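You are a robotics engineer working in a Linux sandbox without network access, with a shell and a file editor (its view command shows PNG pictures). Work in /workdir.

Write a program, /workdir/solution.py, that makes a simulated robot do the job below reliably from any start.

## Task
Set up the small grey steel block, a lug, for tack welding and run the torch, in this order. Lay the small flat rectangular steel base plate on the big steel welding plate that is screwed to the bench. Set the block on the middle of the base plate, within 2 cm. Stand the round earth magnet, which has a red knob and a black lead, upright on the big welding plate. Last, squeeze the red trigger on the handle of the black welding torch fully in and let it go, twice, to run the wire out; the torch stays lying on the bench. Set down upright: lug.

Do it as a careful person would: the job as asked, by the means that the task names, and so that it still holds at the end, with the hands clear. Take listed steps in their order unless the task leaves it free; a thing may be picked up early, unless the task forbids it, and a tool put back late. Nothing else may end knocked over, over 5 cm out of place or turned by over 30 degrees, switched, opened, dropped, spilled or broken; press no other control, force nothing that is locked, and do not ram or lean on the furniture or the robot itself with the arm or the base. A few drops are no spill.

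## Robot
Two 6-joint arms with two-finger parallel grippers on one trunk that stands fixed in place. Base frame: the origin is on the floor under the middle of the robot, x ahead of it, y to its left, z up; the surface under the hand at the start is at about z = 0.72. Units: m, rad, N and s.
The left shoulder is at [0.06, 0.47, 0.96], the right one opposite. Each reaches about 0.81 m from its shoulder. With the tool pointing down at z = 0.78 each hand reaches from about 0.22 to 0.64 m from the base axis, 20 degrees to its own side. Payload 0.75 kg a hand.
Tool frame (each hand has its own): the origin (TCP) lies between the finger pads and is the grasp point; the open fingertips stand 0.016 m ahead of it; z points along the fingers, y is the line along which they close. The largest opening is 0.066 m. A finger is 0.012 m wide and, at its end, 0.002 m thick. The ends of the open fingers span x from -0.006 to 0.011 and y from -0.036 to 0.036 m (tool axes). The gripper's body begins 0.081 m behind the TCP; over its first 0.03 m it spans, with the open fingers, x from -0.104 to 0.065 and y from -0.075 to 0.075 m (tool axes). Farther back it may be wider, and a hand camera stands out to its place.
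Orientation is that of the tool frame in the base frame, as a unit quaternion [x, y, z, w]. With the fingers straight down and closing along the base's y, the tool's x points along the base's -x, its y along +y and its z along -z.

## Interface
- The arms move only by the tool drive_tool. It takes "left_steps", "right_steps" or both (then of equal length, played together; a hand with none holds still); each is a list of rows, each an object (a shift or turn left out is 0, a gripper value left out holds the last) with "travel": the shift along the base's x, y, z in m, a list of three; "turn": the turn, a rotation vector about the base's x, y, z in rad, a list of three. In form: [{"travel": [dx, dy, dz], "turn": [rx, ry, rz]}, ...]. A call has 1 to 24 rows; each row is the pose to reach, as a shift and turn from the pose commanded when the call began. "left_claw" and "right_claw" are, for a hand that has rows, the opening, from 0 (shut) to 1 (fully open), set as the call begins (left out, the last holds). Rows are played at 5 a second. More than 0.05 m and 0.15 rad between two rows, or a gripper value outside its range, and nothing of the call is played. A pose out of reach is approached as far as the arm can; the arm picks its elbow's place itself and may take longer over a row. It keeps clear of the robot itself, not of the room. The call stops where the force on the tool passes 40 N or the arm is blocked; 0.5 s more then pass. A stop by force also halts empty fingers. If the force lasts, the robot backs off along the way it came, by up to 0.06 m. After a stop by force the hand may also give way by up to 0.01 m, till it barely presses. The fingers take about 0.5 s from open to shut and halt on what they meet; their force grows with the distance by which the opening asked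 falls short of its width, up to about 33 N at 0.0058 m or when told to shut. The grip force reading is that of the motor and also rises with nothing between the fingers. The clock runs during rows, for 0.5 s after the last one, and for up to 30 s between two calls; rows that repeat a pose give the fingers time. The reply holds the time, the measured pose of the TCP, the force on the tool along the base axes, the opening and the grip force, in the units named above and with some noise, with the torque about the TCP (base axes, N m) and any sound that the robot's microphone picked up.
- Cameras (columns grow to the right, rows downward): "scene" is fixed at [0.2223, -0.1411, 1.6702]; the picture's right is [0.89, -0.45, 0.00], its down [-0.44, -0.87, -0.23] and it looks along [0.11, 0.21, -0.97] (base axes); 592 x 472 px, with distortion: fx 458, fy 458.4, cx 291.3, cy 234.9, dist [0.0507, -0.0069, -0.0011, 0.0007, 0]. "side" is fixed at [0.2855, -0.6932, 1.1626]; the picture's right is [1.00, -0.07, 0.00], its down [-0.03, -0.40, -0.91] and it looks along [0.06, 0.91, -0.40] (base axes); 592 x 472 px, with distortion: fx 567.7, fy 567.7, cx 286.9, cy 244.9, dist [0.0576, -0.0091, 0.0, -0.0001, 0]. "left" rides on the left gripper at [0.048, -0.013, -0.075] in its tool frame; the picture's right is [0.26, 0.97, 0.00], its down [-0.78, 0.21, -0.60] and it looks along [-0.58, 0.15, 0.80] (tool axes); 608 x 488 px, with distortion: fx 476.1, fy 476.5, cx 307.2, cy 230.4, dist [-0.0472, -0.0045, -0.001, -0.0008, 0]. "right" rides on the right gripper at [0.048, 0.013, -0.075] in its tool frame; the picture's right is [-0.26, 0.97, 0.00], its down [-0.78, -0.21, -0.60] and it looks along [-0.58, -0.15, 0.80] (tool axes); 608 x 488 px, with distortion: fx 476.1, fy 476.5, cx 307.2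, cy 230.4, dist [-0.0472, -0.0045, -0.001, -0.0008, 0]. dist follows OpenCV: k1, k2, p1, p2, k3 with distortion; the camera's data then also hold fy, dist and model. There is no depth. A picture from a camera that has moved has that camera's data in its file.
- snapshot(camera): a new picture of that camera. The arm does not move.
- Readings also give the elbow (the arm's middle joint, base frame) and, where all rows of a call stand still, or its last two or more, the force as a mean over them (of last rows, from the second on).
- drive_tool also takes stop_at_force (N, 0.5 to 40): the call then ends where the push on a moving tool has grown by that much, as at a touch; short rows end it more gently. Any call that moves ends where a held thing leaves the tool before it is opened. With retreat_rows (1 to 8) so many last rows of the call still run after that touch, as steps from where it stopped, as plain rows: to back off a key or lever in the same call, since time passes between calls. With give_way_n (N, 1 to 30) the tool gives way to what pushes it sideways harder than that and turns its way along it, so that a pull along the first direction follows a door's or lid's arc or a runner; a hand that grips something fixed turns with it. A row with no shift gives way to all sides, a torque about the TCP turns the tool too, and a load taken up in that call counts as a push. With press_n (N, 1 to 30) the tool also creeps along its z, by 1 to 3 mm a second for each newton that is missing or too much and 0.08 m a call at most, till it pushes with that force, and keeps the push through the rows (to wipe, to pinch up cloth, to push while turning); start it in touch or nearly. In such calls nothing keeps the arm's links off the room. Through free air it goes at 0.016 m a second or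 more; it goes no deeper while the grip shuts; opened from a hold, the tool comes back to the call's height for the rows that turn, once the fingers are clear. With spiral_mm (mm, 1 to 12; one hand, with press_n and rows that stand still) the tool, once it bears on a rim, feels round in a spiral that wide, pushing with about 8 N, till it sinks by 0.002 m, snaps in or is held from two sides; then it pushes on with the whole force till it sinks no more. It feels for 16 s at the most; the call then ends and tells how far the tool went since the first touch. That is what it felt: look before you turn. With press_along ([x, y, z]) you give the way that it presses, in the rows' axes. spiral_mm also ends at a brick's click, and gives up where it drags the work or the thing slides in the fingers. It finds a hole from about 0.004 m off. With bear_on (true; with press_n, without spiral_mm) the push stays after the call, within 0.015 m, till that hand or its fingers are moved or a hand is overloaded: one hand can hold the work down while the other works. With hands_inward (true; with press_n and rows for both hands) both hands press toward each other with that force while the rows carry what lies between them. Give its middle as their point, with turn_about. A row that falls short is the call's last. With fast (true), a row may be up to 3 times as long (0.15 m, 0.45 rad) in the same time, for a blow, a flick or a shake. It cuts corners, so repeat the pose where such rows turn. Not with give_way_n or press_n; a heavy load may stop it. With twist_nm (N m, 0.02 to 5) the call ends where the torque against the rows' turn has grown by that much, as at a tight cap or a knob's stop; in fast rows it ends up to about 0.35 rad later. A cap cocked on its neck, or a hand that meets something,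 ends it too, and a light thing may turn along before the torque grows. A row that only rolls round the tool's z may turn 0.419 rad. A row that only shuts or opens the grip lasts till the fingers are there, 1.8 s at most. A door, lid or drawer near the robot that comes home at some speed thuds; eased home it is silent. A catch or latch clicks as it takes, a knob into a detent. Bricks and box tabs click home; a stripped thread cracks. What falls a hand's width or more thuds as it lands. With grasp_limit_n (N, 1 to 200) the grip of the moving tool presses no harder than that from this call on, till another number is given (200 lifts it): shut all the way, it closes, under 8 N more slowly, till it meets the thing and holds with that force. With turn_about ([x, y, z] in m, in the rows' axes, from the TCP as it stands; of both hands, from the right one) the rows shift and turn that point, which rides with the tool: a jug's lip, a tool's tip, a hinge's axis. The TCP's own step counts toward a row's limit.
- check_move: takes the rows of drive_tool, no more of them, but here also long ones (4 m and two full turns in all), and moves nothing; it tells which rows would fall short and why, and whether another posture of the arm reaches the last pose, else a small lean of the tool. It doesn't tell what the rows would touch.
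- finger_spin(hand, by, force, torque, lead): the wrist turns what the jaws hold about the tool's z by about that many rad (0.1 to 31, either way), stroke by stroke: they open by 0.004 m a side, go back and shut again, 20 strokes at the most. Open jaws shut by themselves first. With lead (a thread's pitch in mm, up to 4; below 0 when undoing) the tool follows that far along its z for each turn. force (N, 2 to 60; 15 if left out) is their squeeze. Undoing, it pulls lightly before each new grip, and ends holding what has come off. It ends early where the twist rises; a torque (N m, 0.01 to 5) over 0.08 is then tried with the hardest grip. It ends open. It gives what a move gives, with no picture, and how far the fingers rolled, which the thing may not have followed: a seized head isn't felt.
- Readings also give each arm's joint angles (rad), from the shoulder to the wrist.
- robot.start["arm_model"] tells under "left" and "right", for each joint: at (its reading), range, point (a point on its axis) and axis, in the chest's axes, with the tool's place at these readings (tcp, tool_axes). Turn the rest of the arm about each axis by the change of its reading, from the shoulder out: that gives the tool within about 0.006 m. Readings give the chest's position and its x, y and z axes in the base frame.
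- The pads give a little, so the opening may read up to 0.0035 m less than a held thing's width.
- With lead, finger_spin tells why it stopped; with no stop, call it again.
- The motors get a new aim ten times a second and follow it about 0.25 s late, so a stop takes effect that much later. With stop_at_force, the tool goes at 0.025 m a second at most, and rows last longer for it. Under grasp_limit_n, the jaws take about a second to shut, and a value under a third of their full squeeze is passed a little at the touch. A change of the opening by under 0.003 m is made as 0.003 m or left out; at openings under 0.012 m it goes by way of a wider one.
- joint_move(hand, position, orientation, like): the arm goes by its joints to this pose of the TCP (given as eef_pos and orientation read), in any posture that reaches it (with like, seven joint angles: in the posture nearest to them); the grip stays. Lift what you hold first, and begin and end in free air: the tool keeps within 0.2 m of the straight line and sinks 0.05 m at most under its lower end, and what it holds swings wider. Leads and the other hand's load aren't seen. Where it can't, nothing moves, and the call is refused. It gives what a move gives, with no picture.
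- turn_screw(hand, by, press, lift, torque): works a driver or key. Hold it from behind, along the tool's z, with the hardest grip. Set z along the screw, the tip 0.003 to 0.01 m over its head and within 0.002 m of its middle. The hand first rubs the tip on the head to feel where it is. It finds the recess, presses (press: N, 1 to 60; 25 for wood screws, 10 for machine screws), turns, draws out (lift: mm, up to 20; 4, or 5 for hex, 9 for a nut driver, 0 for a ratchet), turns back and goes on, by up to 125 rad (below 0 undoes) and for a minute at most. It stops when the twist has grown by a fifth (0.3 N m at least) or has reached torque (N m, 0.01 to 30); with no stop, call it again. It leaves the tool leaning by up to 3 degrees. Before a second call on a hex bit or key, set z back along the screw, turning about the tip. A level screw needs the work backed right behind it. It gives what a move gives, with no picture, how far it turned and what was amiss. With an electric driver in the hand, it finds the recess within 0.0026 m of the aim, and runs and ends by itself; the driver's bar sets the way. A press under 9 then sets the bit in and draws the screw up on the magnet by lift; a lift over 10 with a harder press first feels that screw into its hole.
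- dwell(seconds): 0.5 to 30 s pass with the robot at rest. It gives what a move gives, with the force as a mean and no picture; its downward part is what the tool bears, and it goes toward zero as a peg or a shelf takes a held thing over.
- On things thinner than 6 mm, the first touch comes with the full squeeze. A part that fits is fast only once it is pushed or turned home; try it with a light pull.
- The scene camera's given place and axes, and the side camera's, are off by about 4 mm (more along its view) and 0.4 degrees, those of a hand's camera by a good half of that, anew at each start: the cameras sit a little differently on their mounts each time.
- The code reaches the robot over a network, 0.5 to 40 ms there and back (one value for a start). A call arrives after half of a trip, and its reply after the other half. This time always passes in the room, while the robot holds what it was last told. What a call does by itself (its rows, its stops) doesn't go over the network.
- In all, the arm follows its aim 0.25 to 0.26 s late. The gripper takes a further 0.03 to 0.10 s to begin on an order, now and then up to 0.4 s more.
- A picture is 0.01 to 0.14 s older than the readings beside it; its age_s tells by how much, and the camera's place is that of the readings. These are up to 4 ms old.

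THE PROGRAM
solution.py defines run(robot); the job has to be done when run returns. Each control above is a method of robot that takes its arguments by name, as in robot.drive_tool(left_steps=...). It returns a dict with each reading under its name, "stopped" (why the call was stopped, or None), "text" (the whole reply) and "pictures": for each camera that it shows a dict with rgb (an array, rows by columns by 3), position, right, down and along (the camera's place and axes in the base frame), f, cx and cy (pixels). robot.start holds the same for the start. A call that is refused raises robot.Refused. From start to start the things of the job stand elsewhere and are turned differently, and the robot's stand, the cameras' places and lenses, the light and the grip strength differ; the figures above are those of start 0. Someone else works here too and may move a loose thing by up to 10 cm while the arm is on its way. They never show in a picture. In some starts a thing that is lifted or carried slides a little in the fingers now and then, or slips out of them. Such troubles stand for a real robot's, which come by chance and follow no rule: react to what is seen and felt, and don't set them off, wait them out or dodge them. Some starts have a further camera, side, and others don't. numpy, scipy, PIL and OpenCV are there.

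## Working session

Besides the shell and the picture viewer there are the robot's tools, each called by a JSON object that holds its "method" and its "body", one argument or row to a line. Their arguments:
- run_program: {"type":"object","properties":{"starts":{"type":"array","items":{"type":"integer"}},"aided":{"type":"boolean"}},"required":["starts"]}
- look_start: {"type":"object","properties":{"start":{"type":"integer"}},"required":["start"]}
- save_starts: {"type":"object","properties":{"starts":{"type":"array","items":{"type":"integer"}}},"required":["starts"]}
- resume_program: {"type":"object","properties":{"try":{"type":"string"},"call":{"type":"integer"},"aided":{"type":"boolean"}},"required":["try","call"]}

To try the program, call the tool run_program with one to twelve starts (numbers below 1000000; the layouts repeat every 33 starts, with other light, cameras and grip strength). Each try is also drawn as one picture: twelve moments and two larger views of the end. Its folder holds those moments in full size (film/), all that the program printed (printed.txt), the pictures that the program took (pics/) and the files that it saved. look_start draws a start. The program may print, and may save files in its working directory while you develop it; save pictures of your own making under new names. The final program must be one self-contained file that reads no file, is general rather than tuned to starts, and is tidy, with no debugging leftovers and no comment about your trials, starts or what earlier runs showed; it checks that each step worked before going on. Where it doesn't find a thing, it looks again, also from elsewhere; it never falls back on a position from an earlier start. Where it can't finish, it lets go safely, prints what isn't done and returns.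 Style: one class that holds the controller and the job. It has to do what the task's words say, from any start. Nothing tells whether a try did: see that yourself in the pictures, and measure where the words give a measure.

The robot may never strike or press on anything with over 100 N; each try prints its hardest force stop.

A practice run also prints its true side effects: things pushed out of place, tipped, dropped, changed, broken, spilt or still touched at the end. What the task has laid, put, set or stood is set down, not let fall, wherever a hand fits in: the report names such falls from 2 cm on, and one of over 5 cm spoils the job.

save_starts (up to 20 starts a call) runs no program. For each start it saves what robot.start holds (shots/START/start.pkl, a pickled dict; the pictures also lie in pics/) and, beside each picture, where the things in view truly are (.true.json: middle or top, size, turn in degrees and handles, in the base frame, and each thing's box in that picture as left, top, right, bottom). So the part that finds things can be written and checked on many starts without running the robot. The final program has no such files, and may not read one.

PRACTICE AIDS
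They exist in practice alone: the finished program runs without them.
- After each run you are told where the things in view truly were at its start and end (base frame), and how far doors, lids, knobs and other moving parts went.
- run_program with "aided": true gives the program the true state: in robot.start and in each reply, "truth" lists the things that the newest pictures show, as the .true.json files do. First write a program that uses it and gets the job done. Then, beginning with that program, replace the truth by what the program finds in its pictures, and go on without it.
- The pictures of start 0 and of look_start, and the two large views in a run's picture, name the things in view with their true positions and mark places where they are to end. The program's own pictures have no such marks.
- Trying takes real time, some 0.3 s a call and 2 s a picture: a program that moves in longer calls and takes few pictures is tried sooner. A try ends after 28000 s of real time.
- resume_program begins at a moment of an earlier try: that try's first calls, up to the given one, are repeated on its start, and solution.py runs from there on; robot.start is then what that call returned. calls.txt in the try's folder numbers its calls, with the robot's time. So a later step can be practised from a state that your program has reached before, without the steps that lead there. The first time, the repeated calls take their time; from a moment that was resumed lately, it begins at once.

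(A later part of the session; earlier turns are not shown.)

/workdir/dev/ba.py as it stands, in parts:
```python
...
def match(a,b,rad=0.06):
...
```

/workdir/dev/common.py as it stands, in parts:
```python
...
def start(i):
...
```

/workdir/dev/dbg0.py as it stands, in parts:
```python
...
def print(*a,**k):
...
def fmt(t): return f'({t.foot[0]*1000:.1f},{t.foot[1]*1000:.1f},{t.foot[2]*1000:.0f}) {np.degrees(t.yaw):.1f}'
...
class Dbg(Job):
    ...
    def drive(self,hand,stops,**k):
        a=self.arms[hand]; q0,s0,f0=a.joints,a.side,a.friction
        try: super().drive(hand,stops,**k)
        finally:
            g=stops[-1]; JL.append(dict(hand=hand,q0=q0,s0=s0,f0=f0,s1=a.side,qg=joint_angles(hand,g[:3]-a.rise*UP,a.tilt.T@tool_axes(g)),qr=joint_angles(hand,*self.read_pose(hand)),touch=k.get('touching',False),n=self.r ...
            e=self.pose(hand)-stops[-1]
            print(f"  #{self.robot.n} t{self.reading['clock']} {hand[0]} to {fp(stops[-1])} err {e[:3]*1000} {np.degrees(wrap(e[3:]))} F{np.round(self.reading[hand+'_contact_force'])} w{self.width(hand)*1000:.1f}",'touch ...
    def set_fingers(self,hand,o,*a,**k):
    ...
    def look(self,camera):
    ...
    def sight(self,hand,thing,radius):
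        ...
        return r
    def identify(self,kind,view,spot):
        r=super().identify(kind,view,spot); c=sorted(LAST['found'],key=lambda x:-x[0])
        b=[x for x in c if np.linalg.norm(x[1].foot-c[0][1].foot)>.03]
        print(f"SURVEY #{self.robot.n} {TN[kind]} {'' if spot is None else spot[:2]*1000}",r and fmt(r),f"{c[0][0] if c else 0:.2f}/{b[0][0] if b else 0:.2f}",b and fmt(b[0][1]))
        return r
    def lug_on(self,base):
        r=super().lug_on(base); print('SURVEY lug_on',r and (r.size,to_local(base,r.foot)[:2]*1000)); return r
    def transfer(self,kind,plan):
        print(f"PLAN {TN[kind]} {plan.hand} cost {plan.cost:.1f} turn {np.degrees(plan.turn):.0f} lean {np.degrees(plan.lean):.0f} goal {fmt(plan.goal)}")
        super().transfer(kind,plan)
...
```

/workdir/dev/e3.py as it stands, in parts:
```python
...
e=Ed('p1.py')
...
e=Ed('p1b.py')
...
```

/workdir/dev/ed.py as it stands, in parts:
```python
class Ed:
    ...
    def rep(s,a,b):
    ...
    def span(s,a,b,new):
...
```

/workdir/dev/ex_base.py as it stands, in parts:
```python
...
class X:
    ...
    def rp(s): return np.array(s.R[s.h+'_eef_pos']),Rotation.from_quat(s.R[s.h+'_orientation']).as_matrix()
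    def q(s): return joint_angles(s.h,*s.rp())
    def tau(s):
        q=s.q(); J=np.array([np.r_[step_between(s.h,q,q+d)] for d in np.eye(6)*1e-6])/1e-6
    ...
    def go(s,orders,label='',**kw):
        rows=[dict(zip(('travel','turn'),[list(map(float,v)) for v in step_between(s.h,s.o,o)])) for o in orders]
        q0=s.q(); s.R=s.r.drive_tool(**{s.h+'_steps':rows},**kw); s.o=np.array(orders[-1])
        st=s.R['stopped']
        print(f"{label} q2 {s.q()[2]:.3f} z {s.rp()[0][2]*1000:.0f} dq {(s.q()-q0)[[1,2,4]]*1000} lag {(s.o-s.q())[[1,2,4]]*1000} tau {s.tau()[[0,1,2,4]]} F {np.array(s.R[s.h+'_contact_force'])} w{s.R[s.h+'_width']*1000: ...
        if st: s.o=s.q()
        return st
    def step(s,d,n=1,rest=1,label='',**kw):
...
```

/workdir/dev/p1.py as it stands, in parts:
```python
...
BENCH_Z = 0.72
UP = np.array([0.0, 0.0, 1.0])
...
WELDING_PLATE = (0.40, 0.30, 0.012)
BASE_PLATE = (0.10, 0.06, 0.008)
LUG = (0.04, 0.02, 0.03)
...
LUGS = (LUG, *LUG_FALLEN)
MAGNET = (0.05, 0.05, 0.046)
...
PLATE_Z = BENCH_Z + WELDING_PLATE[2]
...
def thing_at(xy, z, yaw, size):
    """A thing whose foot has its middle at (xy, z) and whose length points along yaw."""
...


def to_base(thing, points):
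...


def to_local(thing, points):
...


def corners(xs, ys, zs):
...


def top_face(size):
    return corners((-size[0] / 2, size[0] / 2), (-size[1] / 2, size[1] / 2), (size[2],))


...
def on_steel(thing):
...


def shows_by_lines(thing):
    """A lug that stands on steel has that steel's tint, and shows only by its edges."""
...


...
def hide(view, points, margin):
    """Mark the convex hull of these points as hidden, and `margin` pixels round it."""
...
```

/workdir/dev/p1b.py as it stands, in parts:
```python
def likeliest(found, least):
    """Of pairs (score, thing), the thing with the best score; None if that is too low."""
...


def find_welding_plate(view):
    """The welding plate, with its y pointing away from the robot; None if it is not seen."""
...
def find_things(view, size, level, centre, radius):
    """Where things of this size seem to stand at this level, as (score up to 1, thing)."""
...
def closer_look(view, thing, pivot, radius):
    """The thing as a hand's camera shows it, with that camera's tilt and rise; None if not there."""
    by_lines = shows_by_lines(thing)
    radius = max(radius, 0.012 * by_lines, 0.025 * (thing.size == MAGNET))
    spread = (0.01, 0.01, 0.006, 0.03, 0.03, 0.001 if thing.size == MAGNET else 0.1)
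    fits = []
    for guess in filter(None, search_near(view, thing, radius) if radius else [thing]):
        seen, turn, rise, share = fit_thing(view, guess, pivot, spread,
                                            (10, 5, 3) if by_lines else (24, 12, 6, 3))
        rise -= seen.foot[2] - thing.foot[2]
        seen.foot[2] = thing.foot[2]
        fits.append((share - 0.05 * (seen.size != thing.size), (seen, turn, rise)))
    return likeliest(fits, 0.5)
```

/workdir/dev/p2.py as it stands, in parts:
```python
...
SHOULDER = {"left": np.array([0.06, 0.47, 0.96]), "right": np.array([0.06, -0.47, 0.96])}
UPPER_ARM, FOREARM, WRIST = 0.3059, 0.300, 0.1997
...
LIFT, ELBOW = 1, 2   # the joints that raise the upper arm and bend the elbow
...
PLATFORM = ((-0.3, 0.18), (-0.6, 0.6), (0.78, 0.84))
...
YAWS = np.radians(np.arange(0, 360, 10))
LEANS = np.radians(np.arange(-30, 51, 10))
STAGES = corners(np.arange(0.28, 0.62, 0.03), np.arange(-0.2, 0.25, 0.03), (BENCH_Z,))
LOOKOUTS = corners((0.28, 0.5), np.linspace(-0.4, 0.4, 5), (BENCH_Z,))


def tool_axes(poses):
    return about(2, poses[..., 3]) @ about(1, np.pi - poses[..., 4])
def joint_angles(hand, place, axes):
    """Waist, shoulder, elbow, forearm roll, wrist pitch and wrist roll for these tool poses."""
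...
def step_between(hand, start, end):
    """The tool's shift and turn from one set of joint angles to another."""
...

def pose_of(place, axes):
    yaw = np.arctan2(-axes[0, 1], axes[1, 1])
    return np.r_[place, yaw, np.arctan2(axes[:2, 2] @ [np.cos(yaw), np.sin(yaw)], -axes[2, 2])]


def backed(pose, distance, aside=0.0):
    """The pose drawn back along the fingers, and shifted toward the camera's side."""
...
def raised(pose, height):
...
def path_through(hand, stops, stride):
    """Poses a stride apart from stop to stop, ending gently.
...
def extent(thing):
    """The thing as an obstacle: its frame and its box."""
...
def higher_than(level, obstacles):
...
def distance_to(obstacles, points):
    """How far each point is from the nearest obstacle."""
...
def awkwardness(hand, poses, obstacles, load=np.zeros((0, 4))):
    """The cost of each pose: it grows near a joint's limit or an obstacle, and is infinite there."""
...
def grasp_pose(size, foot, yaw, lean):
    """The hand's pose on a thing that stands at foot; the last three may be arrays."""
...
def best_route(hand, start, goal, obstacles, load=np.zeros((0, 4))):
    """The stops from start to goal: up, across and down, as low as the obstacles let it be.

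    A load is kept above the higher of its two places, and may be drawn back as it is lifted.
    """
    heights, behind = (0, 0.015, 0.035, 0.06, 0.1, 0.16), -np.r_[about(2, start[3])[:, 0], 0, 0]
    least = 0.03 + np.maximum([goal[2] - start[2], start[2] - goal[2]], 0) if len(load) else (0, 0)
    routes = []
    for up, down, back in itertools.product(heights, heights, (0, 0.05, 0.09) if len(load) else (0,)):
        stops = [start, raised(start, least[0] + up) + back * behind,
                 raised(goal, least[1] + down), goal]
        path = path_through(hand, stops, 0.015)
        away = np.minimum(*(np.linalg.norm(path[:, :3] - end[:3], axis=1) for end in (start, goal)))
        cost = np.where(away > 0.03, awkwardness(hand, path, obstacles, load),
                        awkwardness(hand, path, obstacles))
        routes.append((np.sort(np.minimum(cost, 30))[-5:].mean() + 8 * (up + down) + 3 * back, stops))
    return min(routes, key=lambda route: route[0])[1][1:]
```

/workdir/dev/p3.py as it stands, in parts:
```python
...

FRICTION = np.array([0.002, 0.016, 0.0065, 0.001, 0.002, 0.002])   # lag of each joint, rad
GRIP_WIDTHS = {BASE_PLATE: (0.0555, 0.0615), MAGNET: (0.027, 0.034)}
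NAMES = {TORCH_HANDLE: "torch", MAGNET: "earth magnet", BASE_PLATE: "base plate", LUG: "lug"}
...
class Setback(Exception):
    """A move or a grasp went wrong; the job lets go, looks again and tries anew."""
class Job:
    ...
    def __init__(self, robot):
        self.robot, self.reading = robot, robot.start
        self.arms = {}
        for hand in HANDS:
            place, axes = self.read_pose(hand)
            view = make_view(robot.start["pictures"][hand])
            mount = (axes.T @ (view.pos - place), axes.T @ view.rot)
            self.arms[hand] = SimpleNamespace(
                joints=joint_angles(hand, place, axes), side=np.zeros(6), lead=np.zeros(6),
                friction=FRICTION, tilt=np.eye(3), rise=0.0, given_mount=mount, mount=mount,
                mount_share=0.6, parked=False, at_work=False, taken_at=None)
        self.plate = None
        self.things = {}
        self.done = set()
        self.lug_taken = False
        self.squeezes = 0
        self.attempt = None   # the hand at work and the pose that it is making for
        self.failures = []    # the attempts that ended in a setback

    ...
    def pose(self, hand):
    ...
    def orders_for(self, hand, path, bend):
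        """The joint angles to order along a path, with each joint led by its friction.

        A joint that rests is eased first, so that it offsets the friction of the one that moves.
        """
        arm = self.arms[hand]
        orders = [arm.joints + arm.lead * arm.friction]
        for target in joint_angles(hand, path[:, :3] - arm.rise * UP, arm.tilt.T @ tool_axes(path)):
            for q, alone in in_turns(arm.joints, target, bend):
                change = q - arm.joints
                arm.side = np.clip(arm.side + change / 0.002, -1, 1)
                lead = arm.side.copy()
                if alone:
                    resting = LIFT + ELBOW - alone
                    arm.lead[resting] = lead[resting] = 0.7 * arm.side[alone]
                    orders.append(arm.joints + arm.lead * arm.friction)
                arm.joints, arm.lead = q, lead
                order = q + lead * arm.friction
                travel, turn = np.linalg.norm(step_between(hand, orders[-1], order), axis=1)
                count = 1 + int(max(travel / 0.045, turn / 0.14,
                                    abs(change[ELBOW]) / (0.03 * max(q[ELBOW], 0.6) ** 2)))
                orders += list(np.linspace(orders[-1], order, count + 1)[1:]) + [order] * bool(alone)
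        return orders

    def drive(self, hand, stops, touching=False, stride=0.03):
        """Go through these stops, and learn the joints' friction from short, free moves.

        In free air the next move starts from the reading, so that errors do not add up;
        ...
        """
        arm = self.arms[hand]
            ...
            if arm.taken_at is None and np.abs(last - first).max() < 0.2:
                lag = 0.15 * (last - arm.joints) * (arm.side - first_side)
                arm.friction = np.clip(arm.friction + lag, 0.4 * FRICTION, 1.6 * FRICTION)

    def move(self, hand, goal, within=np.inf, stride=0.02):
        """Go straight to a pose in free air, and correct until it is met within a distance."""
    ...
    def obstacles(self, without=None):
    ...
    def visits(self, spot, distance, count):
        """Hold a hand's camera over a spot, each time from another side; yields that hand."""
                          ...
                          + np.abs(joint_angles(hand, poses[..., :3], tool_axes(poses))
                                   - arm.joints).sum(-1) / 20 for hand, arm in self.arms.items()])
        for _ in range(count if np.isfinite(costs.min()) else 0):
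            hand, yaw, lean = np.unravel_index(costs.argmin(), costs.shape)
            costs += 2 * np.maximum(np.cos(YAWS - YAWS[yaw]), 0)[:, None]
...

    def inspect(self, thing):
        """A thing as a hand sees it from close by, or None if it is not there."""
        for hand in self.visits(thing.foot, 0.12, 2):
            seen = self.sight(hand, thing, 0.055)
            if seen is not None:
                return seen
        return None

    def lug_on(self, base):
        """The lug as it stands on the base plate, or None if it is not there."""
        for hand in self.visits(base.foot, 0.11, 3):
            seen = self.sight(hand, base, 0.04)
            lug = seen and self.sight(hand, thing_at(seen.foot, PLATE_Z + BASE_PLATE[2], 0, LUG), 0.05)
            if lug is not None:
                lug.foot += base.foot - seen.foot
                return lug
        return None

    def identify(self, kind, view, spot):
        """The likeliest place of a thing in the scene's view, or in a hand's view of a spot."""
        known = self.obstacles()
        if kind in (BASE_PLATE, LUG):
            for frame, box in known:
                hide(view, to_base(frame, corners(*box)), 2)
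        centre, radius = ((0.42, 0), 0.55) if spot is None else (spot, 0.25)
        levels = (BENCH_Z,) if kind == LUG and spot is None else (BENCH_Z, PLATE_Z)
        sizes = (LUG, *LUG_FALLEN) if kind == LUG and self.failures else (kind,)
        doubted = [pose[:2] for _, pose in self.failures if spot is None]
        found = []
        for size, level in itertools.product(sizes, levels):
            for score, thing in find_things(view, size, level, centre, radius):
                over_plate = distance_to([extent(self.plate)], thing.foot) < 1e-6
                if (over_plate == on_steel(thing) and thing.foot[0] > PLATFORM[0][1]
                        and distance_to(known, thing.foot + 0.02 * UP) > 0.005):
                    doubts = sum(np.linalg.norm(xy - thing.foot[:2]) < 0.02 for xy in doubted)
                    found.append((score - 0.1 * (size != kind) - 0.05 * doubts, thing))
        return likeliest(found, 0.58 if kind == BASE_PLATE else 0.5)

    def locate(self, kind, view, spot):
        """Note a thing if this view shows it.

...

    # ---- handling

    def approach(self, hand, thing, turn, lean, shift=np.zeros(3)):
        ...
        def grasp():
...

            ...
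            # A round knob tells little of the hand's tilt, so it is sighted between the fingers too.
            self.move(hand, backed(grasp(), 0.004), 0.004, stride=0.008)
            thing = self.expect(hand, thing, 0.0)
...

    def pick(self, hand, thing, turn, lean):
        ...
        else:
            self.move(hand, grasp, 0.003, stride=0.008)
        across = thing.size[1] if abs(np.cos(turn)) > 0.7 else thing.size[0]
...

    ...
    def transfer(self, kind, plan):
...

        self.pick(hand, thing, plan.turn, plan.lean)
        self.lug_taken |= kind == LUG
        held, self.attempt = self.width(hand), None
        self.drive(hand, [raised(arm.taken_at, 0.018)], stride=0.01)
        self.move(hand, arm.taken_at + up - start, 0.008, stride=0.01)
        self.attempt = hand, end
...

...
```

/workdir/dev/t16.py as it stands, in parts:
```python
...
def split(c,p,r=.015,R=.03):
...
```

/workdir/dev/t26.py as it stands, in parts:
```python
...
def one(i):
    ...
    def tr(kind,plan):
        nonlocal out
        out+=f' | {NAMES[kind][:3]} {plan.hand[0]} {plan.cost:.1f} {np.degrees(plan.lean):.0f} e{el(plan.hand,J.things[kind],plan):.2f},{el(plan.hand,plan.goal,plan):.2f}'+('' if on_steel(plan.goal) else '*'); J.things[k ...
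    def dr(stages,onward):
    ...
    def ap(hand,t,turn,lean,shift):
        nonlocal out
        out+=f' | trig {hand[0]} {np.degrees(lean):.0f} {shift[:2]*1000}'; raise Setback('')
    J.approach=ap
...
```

```bash
cd /workdir/dev; for r in 0 15 2 6 30; do echo == $r; grep -E "^  #[0-9]+ t[0-9.]+ [lr] to" /workdir/runs/014_start$r/trace.txt | grep -v touch | awk '{n=$3; c[n]++; if (c[n]%12==1) printf "%s%s%s%s ", $1,$3,$(NF-1),$NF}' | sed 's/\[/ /g; s/\]//g' | cut -c1-420; echo; done; grep -E "^  #(32[3-7]) " /workdir/runs/014_start0/trace.txt | cut -c1-150; cat > t38.py <<'EOF'
"""errors of short free moves in stretched / bent postures"""
import re,glob,sys
exec(''.join(open('/workdir/dev/'+f).read() for f in ('p1.py','p1b.py','p2.py')))
for f in sorted(glob.glob(f'/workdir/runs/{sys.argv[1]}*/trace.txt')):
    R=[];prev={}
    for l in open(f):
        m=re.match(r'  #(\d+) t([\d.]+) (\w) to \(([^)]*)\) (\S+) (\S+) err \[([^]]*)\] \[([^]]*)\] F\[([^]]*)\] w(\S+) (.*)',l)
        if not m: continue
        h='left' if m[3]=='l' else 'right'; g=np.r_[np.array(eval(m[4]))/1000,np.radians([float(m[5]),float(m[6])])]; e=np.array(m[7].split(),float)
        q=joint_angles(h,g[:3],tool_axes(g)); d=np.linalg.norm(g[:3]-prev.get(h,g*0)[:3]); prev[h]=g
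        if d<.05 and float(m[10])>64 and 'touch' not in m[11]: R.append((q[2],np.linalg.norm(e),e[2],np.linalg.norm(np.array(m[9].split(),float))))
    R=np.array(R); s=R[:,0]<1.25
    print(f.split('/')[3],*[f"n{k.sum()} err {np.median(R[k,1]):.1f}/{R[k,1].max():.1f} z {R[k,2].mean():.1f} F{R[k,3].max():.0f} |" for k in (s,~s) if k.any()])
EOF
python t38.py 014
```

```text
== 0
#1l 16.6.5 #5r 16.6.5 #36l 16.7.6 #61l 15.9.3 #84l 16.49.5 #118l 16.49.5 #175r 16.6.5 #211l 16.49.5 #246l10. #260r 16.26.5 #318r 25.69.9 #353r 25.64.2 #396r 24.6.1 #407l10. 

== 15
#1l 16.6.5 #4r 16.6.5 #32l 18.89.4 #62l 19.76.4 #105l 19.76.4 #147l 19.76.4 #197l 19.76.4 #264r 16.10.4 #288r 17.25.2 #291l 25.69.5 #325l 25.64.4 

== 2
#1l 16.6.5 #5r 16.6.5 #43l 16.28.9 #87l 16.310.4 #121l10. #152r 16.8.2 #187l 21.710.4 

== 6
#1l 16.6.5 #5r 16.6.5 #36l 16.6.9 #61l 18.15.6 #104l 18.95.6 #140l 20.55.6 

== 30
#1l 16.6.5 #3r 16.6.5 #35l 20.57.9 #74l 20.54.9 #121r 16.6.5 

  #323 t949.7 r to (564.4,-93.3,764.2) 350.0 50.0 err [-0.4 -0.8  0.3] [-0.2 -0.1] F[3. 4. 6.] w66.0 [25.6  9.9]
  #324 sight (0.05, 0.05, 0.046) (567.9,-93.9,720) 0.0 -> (564.1,-92.8,720) 0.0  share 0.53 tilt [-2.8 -3.8  0. ] rise -4.8 mount 0.98
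  #325 t954.2 r to (563.6,-92.7,761.6) 350.0 50.0 err [-1.1 -2.4 -7. ] [-0.1 -0.1] F[10. 10. -1.] w66.0 [25.6 10.3]
  #326 t957.3 r to (563.6,-92.7,761.6) 350.0 50.0 err [2.4 3.5 1.8] [-0.6  0.1] F[ 5.  6. -9.] w66.0 [25.6  5.4]
  #327 t960.4 r to (563.6,-92.7,761.6) 350.0 50.0 err [-2.3 -1.4 -6.8] [ 0.6 -0.4] F[12. 15. -6.] w66.0 [25.6  3.9]
014_start0 n17 err 1.5/7.5 z -1.2 F20 | n22 err 2.7/20.3 z 0.2 F21 |
014_start15 n24 err 1.5/14.4 z -1.2 F18 | n7 err 1.3/3.0 z -0.2 F15 |
014_start2 n16 err 1.7/4.4 z 0.3 F9 | n2 err 1.7/1.9 z -0.2 F14 |
014_start30 n7 err 1.4/3.2 z 0.3 F8 | n3 err 0.8/1.3 z -0.5 F18 |
014_start6 n10 err 2.1/13.6 z -0.7 F19 | n6 err 2.1/3.3 z -0.0 F15 |
```

```bash
cd /workdir/dev; python - <<'EOF'
s=open('ex_base.py').read()
s=s.replace("def q(s): return joint_angles(s.h,*s.rp())","def q(s): return joint_angles(s.h,*s.rp())\n    def j(s): return np.array(s.R[s.h+'_joint angles'])")
s=s.replace("q0=s.q(); s.R=","q0=s.j(); s.R=")
i=s.index('        print(f"{label}'); j=s.index('\n',i)
s=s[:i]+'''        print(f"{label} dj {((s.j()-q0)[[1,3]]*1000).round()} tau {s.tau()[[1,2]]}",st and st[:30] or '')'''+s[j:]
open('ex_base.py','w').write(s)
EOF
cat > ex2.py <<'EOF'
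def run(robot):
    x=X(robot,'right'); x.step((-0.1,0.02,0),n=6,rest=3,label='up'); x.step((0.07,0,0),n=3,rest=6,label='down')
    for j,a,b in ((1,-.07,.035),(2,-.04,.011)):
        if j==2: x.step((-.018,.03,0),n=3,rest=6,label='prep')
        for n in (1,2,3,5,9):
            D=np.eye(6)[j]; o=x.o
            x.go([o+D*a]*n+[o+D*(a+b)]*3,f'j{j} hold {n}')
            x.go([o]*8,'   back')
EOF
cat p1.py p1b.py p2.py ex_base.py ex2.py > ../solution.py
```

```text
(no output)
```

{"method": "resume_program", "body": {
  "try": "012_start2",
  "call": 97
}}

```text
start 2: the program ran to its end; ended at 331 s after 23 calls; force stops 0; side effects: none; picture: runs/015_start2/film.png
truly, at the start (base frame, m): steel base plate middle [0.274, 0.011, 0.724], turned 63.0 degrees; welding plate top [0.65, 0.24, 0.732], turned -90.0 degrees; steel lug middle [0.475, 0.136, 0.735], turned -140.0 degrees; steel base plate top top [0.274, 0.011, 0.728], turned 63.0 degrees; earth magnet middle [0.639, -0.097, 0.743], turned -10.0 degrees; torch trigger middle [0.544, -0.206, 0.735], slid to -0.0 (shut 0.0, open 0.005); welding torch middle [0.535, -0.186, 0.735], turned -90.0 degrees; bench grinder start button middle [0.672, -0.249, 0.765], slid to -0.0 (shut 0.0, open 0.005); drive wheel middle [0.75, -0.165, 0.85], turned to 0.0 degrees (shut 0.0, open 360.0); earth lead middle [0.648, -0.276, 0.731]; bench grinder stop button middle [0.672, -0.293, 0.765], slid to -0.0 (shut 0.0, open 0.005)
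truly, at the end (base frame, m): steel base plate middle [0.577, 0.31, 0.736], turned 125.0 degrees; welding plate top [0.65, 0.24, 0.732], turned -90.0 degrees; steel lug middle [0.582, 0.313, 0.755], turned -134.0 degrees; steel base plate top top [0.577, 0.31, 0.74], turned 125.0 degrees; earth magnet middle [0.639, -0.097, 0.743], turned -10.0 degrees; torch trigger middle [0.544, -0.206, 0.735], slid to -0.0 (shut 0.0, open 0.005); welding torch middle [0.535, -0.186, 0.735], turned -90.0 degrees; bench grinder start button middle [0.672, -0.249, 0.765], slid to -0.0 (shut 0.0, open 0.005); drive wheel middle [0.75, -0.165, 0.85], turned to 0.0 degrees (shut 0.0, open 360.0); earth lead middle [0.648, -0.276, 0.731]; bench grinder stop button middle [0.672, -0.293, 0.765], slid to -0.0 (shut 0.0, open 0.005); quench pot middle [0.885, -0.075, 0.773], turned -90.0 degrees; angle iron offcut middle [0.875, 0.15, 0.735], turned -96.0 degrees; welder power switch middle [0.629, -0.556, 0.841], turned to 90.0 degrees (shut 0.0, open 90.0)
truly, parts that move: torch trigger slides from 0 (shut) to 5 (open) mm: -0 at the start, -0 to -0 on the way, -0 at the end; bench grinder start button slides from 0 (shut) to 5 (open) mm: -0 at the start, -0 to -0 on the way, -0 at the end; drive wheel turns from 0 (shut) to 360 (open) degrees: 0 at the start, 0 to 0 on the way, 0 at the end; bench grinder stop button slides from 0 (shut) to 5 (open) mm: -0 at the start, -0 to -0 on the way, -0 at the end; bench scale tare button slides from 0 (shut) to 2 (open) mm: -0 at the start, -0 to -0 on the way, -0 at the end; welder power switch turns from 0 (shut) to 90 (open) degrees: 90 at the start, 90 to 90 on the way, 90 at the end
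up dj [-52.  15.] tau [-4.7  1.4] 
down dj [17. 11.] tau [2.9 1.7] 
j1 hold 1 dj [-3.  2.] tau [-2.2 -0.3] 
   back dj [ 7. -2.] tau [ 2.7 -0.7] 
j1 hold 2 dj [-23.  -2.] tau [1.  1.9] 
   back dj [19.  2.] tau [3.2 1.6] 
j1 hold 3 dj [-21.   0.] tau [0.5 0.5] 
   back dj [19.  0.] tau [2.5 1.9] 
j1 hold 5 dj [-21.   0.] tau [ 0.5 -0.8] 
   back dj [28. -4.] tau [ 2.4 -1.7] 
j1 hold 9 dj [-22.   6.] tau [0.7 1. ] 
   back dj [17.  1.] tau [3.5 1.9] 
prep dj [ 0. 27.] tau [0.3 1.9] 
j2 hold 1 dj [  0. -25.] tau [-0.2 -0.4] 
   back dj [ 0. 16.] tau [0.4 1.6] 
j2 hold 2 dj [  0. -25.] tau [0.6 1. ] 
   back dj [ 0. 23.] tau [0.3 0.7] 
j2 hold 3 dj [  0. -26.] tau [1.3 2.4] 
   back dj [ 0. 33.] tau [0.6 2.1] 
j2 hold 5 dj [  0. -30.] tau [0.5 0.9] 
   back dj [ 0. 30.] tau [0.1 0.7] 
j2 hold 9 dj [  0. -31.] tau [0.2 0.4] 
   back dj [ 0. 29.] tau [0.7 1.7]
```

```bash
cd /workdir/dev; cat > t39.py <<'EOF'
import re,glob,sys
exec(''.join(open('/workdir/dev/'+f).read() for f in ('p1.py','p1b.py','p2.py')))
A=[]
for f in sorted(glob.glob('/workdir/runs/01[124]*/trace.txt')):
    prev={}; adj=False
    for l in open(f):
        m=re.match(r'  #(\d+) t([\d.]+) (\w) to \(([^)]*)\) (\S+) (\S+) err \[([^]]*)\] \[([^]]*)\] F\[([^]]*)\] w(\S+) (.*)',l)
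        if l.startswith('Setback'): prev={}
        if not m: continue
        h='left' if m[3]=='l' else 'right'; g=np.r_[np.array(eval(m[4]))/1000,np.radians([float(m[5]),float(m[6])])]; p=g+np.r_[np.array(m[7].split(),float)/1000,np.radians(np.array(m[8].split(),float))]
        if 'touch' in m[11]: prev.pop(h,None); continue
        fr=np.array(m[11].strip('[]').split(),float); qg,qa=(joint_angles(h,x[:3],tool_axes(x)) for x in (g,p)); P=prev.get(h); d=0
        if P and np.linalg.norm(g[:3]-P['p'][:3])<.07 and abs(qg-P['qa'])[1]>.006:
            d=np.sign(qg-P['qa'])[1]
            if P['d']==-d and abs(P['w']-float(m[10]))<3:
                A.append((np.linalg.norm(backed(p,WRIST)[:2]-SHOULDER[h][:2]),P['fr'][0]+(qg-qa)[1]*d*500,float(m[10]),int(f.split('start')[1].split('/')[0]),h=='left'))
        prev[h]=dict(p=p,qa=qa,d=d,fr=fr,w=float(m[10]))
A=np.array(A); E=A[A[:,2]>64]
for a,b in ((.15,.3),(.3,.38),(.38,.44),(.44,.5),(.5,.6)):
    k=(E[:,0]>a)&(E[:,0]<=b); M=A[(A[:,0]>a)&(A[:,0]<=b)&(abs(A[:,2]-30.5)<3)]
    print(a,b,k.sum(),k.any() and np.percentile(E[k,1],[10,50,90]).round(1),'magnet',len(M),len(M) and np.percentile(M[:,1],[10,50,90]).round(1))
for s in np.unique(E[:,3]):
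    for h in (0,1):
        k=(E[:,3]==s)&(E[:,4]==h)
        if k.sum()>1: print(int(s),h,k.sum(),np.median(E[k,1]/E[k,0]).round(),end='; ')
EOF
python t39.py
```

```text
0.15 0.3 0 False magnet 0 0
0.3 0.38 0 False magnet 0 0
0.38 0.44 4 [19.5 19.8 21.2] magnet 0 0
0.44 0.5 4 [16.7 20.8 22.9] magnet 0 0
0.5 0.6 13 [21.6 23.7 29.4] magnet 12 [26.  28.8 33. ]
2 0 2 41.0; 2 1 3 50.0; 3 1 2 46.0; 6 0 2 45.0; 6 1 3 39.0; 
```

```bash
cd /workdir/dev; cat > e6.py <<'EOF'
from ed import Ed
e=Ed('p1b.py'); e.rep("return likeliest(fits, 0.5)","return likeliest(fits, 0.47)")
e=Ed('p2.py')
e.rep("    routes = []\n","    routes, climb = [], 30 if len(load) else 8\n")
e.rep("        routes.append((np.sort(np.minimum(cost, 30))[-5:].mean() + 8 * (up + down) + 3 * back, stops))\n",
"        worst = np.sort(np.minimum(cost, 30))[-5:].mean()\n        routes.append((worst + climb * (up + down) + 3 * back, stops))\n")
e.rep("(BENCH_Z,))\n\n\ndef tool_axes","(BENCH_Z,))\nPLATE_SPOTS = corners(np.linspace(-0.15, 0.15, 4), (-0.1, 0, 0.1), (WELDING_PLATE[2],))\n\n\ndef tool_axes")
e.rep('''def pose_of(''','''def friction_lag(q, stickiness):
    """How far each joint trails its order; the shoulder's lag grows with the wrist's reach."""
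    reach = UPPER_ARM * np.cos(q[LIFT]) + FOREARM * np.cos(q[LIFT] + q[ELBOW])
    return np.array([0.002, stickiness * max(reach, 0.25), 0.0065, 0.001, 0.002, 0.002])


def pose_of(''')
e=Ed('p3.py')
e.rep("FRICTION = np.array([0.002, 0.016, 0.0065, 0.001, 0.002, 0.002])   # lag of each joint, rad\n","")
e.rep("friction=FRICTION, tilt","stickiness=0.044, tilt")
e.rep('''        self.things = {}
        self.done = set()
        self.lug_taken = False
''','''        self.things, self.last_seen = {}, {}
        self.done = set()
''')
e.rep('''        orders = [arm.joints + arm.lead * arm.friction]
''','''        stickiness = arm.stickiness * (1 if arm.taken_at is None else 1.15)

        def order():
            return arm.joints + arm.lead * friction_lag(arm.joints, stickiness)

        orders = [order()]
''')
e.span("                    orders.append(arm.joints + arm.lead","        return orders",'''                    orders.append(order())
                arm.joints, arm.lead = q, lead
                travel, turn = np.linalg.norm(step_between(hand, orders[-1], order()), axis=1)
                count = 1 + int(max(travel / 0.045, turn / 0.14,
                                    abs(change[ELBOW]) / (0.03 * max(q[ELBOW], 0.6) ** 2)))
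                orders += list(np.linspace(orders[-1], order(), count + 1)[1:])
                orders += [order()] * bool(alone)
''')
e.rep("and learn the joints' friction from","and learn the shoulder's friction from")
e.rep('''                lag = 0.15 * (last - arm.joints) * (arm.side - first_side)
                arm.friction = np.clip(arm.friction + lag, 0.4 * FRICTION, 1.6 * FRICTION)
''','''                lag = ((last - arm.joints) * (arm.side - first_side))[LIFT]
                arm.stickiness = np.clip(arm.stickiness + 0.25 * lag, 0.025, 0.06)
''')
e.rep('''                                   - arm.joints).sum(-1) / 20 for hand, arm in self.arms.items()])
''','''                                   - arm.joints).sum(-1) / 20 for hand, arm in self.arms.items()])
        costs += 0.4 * np.sin(YAWS * len(self.failures))[:, None]   # new sides after a setback
''')
e.span("    def inspect(","    # ---- handling",'''    def inspect(self, thing):
        """A thing as a hand sees it from close by, or None if it is not there.

        A lug by the base plate is measured from that plate, which cancels the hand's own error.
        """
        base, found = self.things.get(BASE_PLATE), None
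        beside = shows_by_lines(thing) and np.linalg.norm(thing.foot - base.foot) < 0.11
        for hand in self.visits(thing.foot, 0.115, 2):
            mark = self.sight(hand, base, 0.04) if beside else None
            error = mark.foot - base.foot if mark else np.zeros(3)
            guess = thing_at(thing.foot + error, thing.foot[2], thing.yaw, thing.size)
            seen = self.sight(hand, guess, 0.07)
            if seen:
                found = seen
                found.foot -= error
                if mark or not beside:
                    break
        if found and beside:
            on_base = np.all(np.abs(to_local(base, found.foot)[:2]) < np.array(BASE_PLATE[:2]) / 2)
            found.foot[2] = PLATE_Z + on_base * BASE_PLATE[2]
        return found

    def identify(self, kind, view, spot=None):
        """The likeliest place of a thing in a fixed camera's view, or in a hand's view of a spot."""
        known = self.obstacles()
        if kind in (BASE_PLATE, LUG):
            for frame, box in known:
                hide(view, to_base(frame, corners(*box)), 2 if spot is None else 25)
        centre, radius = ((0.42, 0), 0.55) if spot is None else (spot, 0.25)
        levels = (BENCH_Z,) if kind == LUG else (BENCH_Z, PLATE_Z)
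        sizes = LUGS if kind == LUG and self.failures else (kind,)
        doubted = [pose[:2] for _, pose in self.failures if spot is None]
        found = []
        for size, level in itertools.product(sizes, levels):
            for score, thing in find_things(view, size, level, centre, radius):
                over_plate = distance_to([extent(self.plate)], thing.foot) < 1e-6
                if (over_plate == on_steel(thing) and thing.foot[0] > PLATFORM[0][1]
                        and distance_to(known, thing.foot + 0.02 * UP) > 0.005):
                    doubts = sum(np.linalg.norm(xy - thing.foot[:2]) < 0.02 for xy in doubted)
                    found.append((score - 0.1 * (size != kind) - 0.05 * min(doubts, 2), thing))
        return likeliest(found, 0.58 if kind == BASE_PLATE else 0.5)

    def fixed_view(self, camera):
        view = self.look(camera)
        hide(view, corners(*PLATFORM), 2)
        return view

    def further_views(self, near):
        """The side camera's view, then the hands' from over the bench, each with its spot."""
        if "side" in self.robot.start["pictures"]:
            yield self.fixed_view("side"), None
        for spot in nearest_first(LOOKOUTS, near):
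            for hand in self.visits(spot, 0.28, 1):
                yield self.look(hand), spot

    def guesses(self, kind):
        """Places at which to look for a thing that the scene camera does not show."""
        last = self.last_seen.get(kind)
        near = last.foot if last else MIDDLE
        yield last
        if kind == LUG:
            for spot in nearest_first(to_base(self.plate, PLATE_SPOTS), near):
                yield thing_at(spot, PLATE_Z, 0, LUG)
        for view, spot in self.further_views(near):
            yield self.identify(kind, view, spot)

    def locate(self, kind, scene):
        """Find a thing; a hand checks all but the scene camera's word, and a lug that may have fallen."""
        thing = self.identify(kind, scene)
        if thing and not (kind == LUG and self.failures):
            return thing
        for guess in filter(None, itertools.chain([thing], self.guesses(kind))):
            thing = self.inspect(guess)
            if thing:
                return thing
        raise Setback(f"the {NAMES[kind]} is nowhere to be seen")

    def survey(self):
        """Find the welding plate, once, and all things anew."""
        scene = self.fixed_view("scene")
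        if self.plate is None:
            views = itertools.chain([(scene, None)], self.further_views(MIDDLE))
            self.plate = next(filter(None, (find_welding_plate(view) for view, _ in views)), None)
        if self.plate is None:
            raise Setback("the welding plate is nowhere to be seen")
        self.last_seen.update(self.things)
        self.things = {}
        for kind in NAMES:
            self.things[kind] = self.locate(kind, scene)

''')
e.rep("        self.lug_taken |= kind == LUG\n","")
e.rep('''        self.drive(hand, [raised(arm.taken_at, 0.018)], stride=0.01)
''','''        if kind == MAGNET:   # the soft joints give this far before they bear its weight
            self.drive(hand, [raised(arm.taken_at, 0.024)], stride=0.01)
''')
e.rep("self.move(hand, backed(grasp(), 0.004), 0.004, stride=0.008)","self.move(hand, backed(grasp(), 0.004), 0.004, stride=0.005)")
e.rep("            self.move(hand, grasp, 0.003, stride=0.008)","            self.move(hand, grasp, 0.0035, stride=0.005)")
e=Ed('p2.py')
e.rep("PLATE_SPOTS =","MIDDLE = np.array([0.35, 0, BENCH_Z])   # of the bench within reach\nPLATE_SPOTS =")
e=Ed('p1.py')
e.rep("def top_face(",'''def nearest_first(points, near):
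    return points[np.linalg.norm(points - near, axis=1).argsort()]


def top_face(''')
e=Ed('dbg0.py')
e.rep("a=self.arms[hand]; q0,s0,f0=a.joints,a.side,a.friction","a=self.arms[hand]")
e.span("            g=stops[-1]; JL","            e=self.pose","")
e.rep("a.friction[1:3]*1000","round(a.stickiness*1000)")
e.rep("def identify(self,kind,view,spot):","def identify(self,kind,view,spot=None):")
e.span("    def lug_on(","    def transfer",'''    def inspect(self,t):
        r=super().inspect(t); b=self.things.get(BASE_PLATE); print('SURVEY inspect',fmt(t),r and (fmt(r),r.size,b and to_local(b,r.foot)[:2]*1000)); return r
''')
EOF
python e6.py; python - <<'EOF'
s=open('/workdir/dev/t26.py').read()
s=s.replace("        out+=f' | {NAMES[kind][:3]}","""        th=J.things[kind]; a=grasp_pose(th.size,th.foot,th.yaw+plan.turn,plan.lean); b=grasp_pose(plan.goal.size,plan.goal.foot,plan.goal.yaw+plan.turn,plan.last_lean)
        ld=np.c_[(to_base(th,top_face(th.size)*[1,1,0])-a[:3])@tool_axes(a),np.zeros(4)]; ob=higher_than(max(th.foot[2],plan.goal.foot[2]),J.obstacles(kind)); r=best_route(plan.hand,a,b,ob,ld)
        P=path_through(plan.hand,[a,*r],.01); bad=np.isinf(awkwardness(plan.hand,P,ob)).sum()
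        out+=f' | {NAMES[kind][:3]} {plan.hand[0]} u{(r[0]-a)[2]*1000:.0f} b{np.linalg.norm((r[0]-a)[:2])*100:.0f} d{(r[1]-b)[2]*1000:.0f}'+' BAD'*bool(bad); J.things[kind]=plan.goal; return
        out+=f' | {NAMES[kind][:3]}""").replace("out+=f' | trig {hand[0]} {np.degrees(lean):.0f} {shift[:2]*1000}'; ","")
open('/workdir/dev/t40.py','w').write(s)
EOF
time python t40.py | cut -c9-170
```

```text
| bas l u42 b0 d30 | lug l u50 b0 d30 | ear r u42 b5 d30
| bas l u42 b0 d30 | lug l u50 b0 d30 | ear l u42 b5 d30
| bas l u57 b0 d30 | lug l u50 b0 d30 | ear r u45 b5 d30 | ear l u42 b0 d30
| bas r u30 b0 d30 | bas l u42 b0 d30 | lug l u50 b0 d30 | ear l u42 b5 d30
| bas r u30 b0 d30 | bas l u42 b0 d30 | lug l u50 b0 d30 | ear r u42 b0 d30
| bas l u42 b0 d30 | lug l u50 b0 d30 | ear l u42 b5 d30
| bas l u42 b0 d30 | lug l u50 b0 d30 | ear l u42 b9 d30
| bas l u42 b0 d30 | lug l u50 b0 d30 | ear r u42 b5 d30
| bas r u30 b0 d30 | bas l u42 b0 d30 | lug l u50 b0 d30 | ear r u42 b5 d30
| bas l u57 b0 d30 | lug l u50 b0 d30 | ear r u42 b0 d30
| bas l u42 b5 d30 | lug l u50 b0 d30 | ear l u42 b9 d30
| drag | bas l u42 b0 d30 | lug l u50 b0 d30 | ear r u42 b0 d30
| bas r u42 b0 d30 | lug r u50 b0 d30 | ear r u42 b0 d30
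| bas r u30 b0 d30 | bas l u42 b0 d30 | lug l u50 b0 d30 | ear l u42 b5 d30
| bas l u42 b0 d30 | lug l u50 b0 d30 | ear r u30 b5 d30 | ear l u42 b0 d30
| bas l u42 b0 d30 | lug l u50 b0 d30 | ear l u42 b9 d30
| bas l u42 b0 d30 | lug l u50 b0 d30 | ear r u30 b0 d30 | ear l u42 b0 d30
| bas r u30 b0 d30 | bas l u42 b0 d30 | lug l u50 b0 d30 | ear r u42 b0 d30
| bas r u30 b0 d30 | bas l u57 b0 d30 | lug l u50 b0 d30 | ear r u42 b0 d30
| bas l u42 b0 d30 | lug l u50 b0 d30 | ear r u42 b0 d30
| bas l u42 b0 d30 | lug l u50 b0 d30 | ear r u45 b5 d30 | ear l u42 b0 d30
| bas l u42 b0 d30 | lug l u50 b0 d30 | ear l u42 b0 d30
| drag | bas l u42 b0 d30 | lug l u50 b0 d30 | ear r u42 b5 d30
| bas r u30 b0 d30 | bas l u42 b0 d30 | lug l u50 b0 d30 | ear r u42 b5 d30
| bas l u42 b0 d30 | lug l u50 b0 d30 | ear l u42 b5 d30
| bas l u42 b0 d30 | lug l u50 b0 d30 | ear r u42 b0 d30
| bas r u30 b0 d30 | bas l u42 b0 d30 | lug l u50 b0 d30 | ear r u42 b0 d30
| bas l u42 b0 d30 | lug l u50 b0 d30 | ear r u42 b0 d30
| bas r u42 b0 d30 | lug r u50 b5 d30 | ear r u42 b0 d30
| drag | bas l u42 b0 d30 | lug l u50 b0 d30 | ear l u42 b5 d30
| drag | bas l u42 b9 d30 | lug l u50 b0 d30 | ear r u42 b0 d30
| bas l u42 b0 d30 | lug l u50 b0 d30 | ear r u45 b5 d30 | ear l u42 b0 d30
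| bas l u42 b0 d30 | lug l u50 b0 d30 | ear r u42 b0 d30
real	1m37.233s
user	3m2.854s
sys	0m4.854s
```

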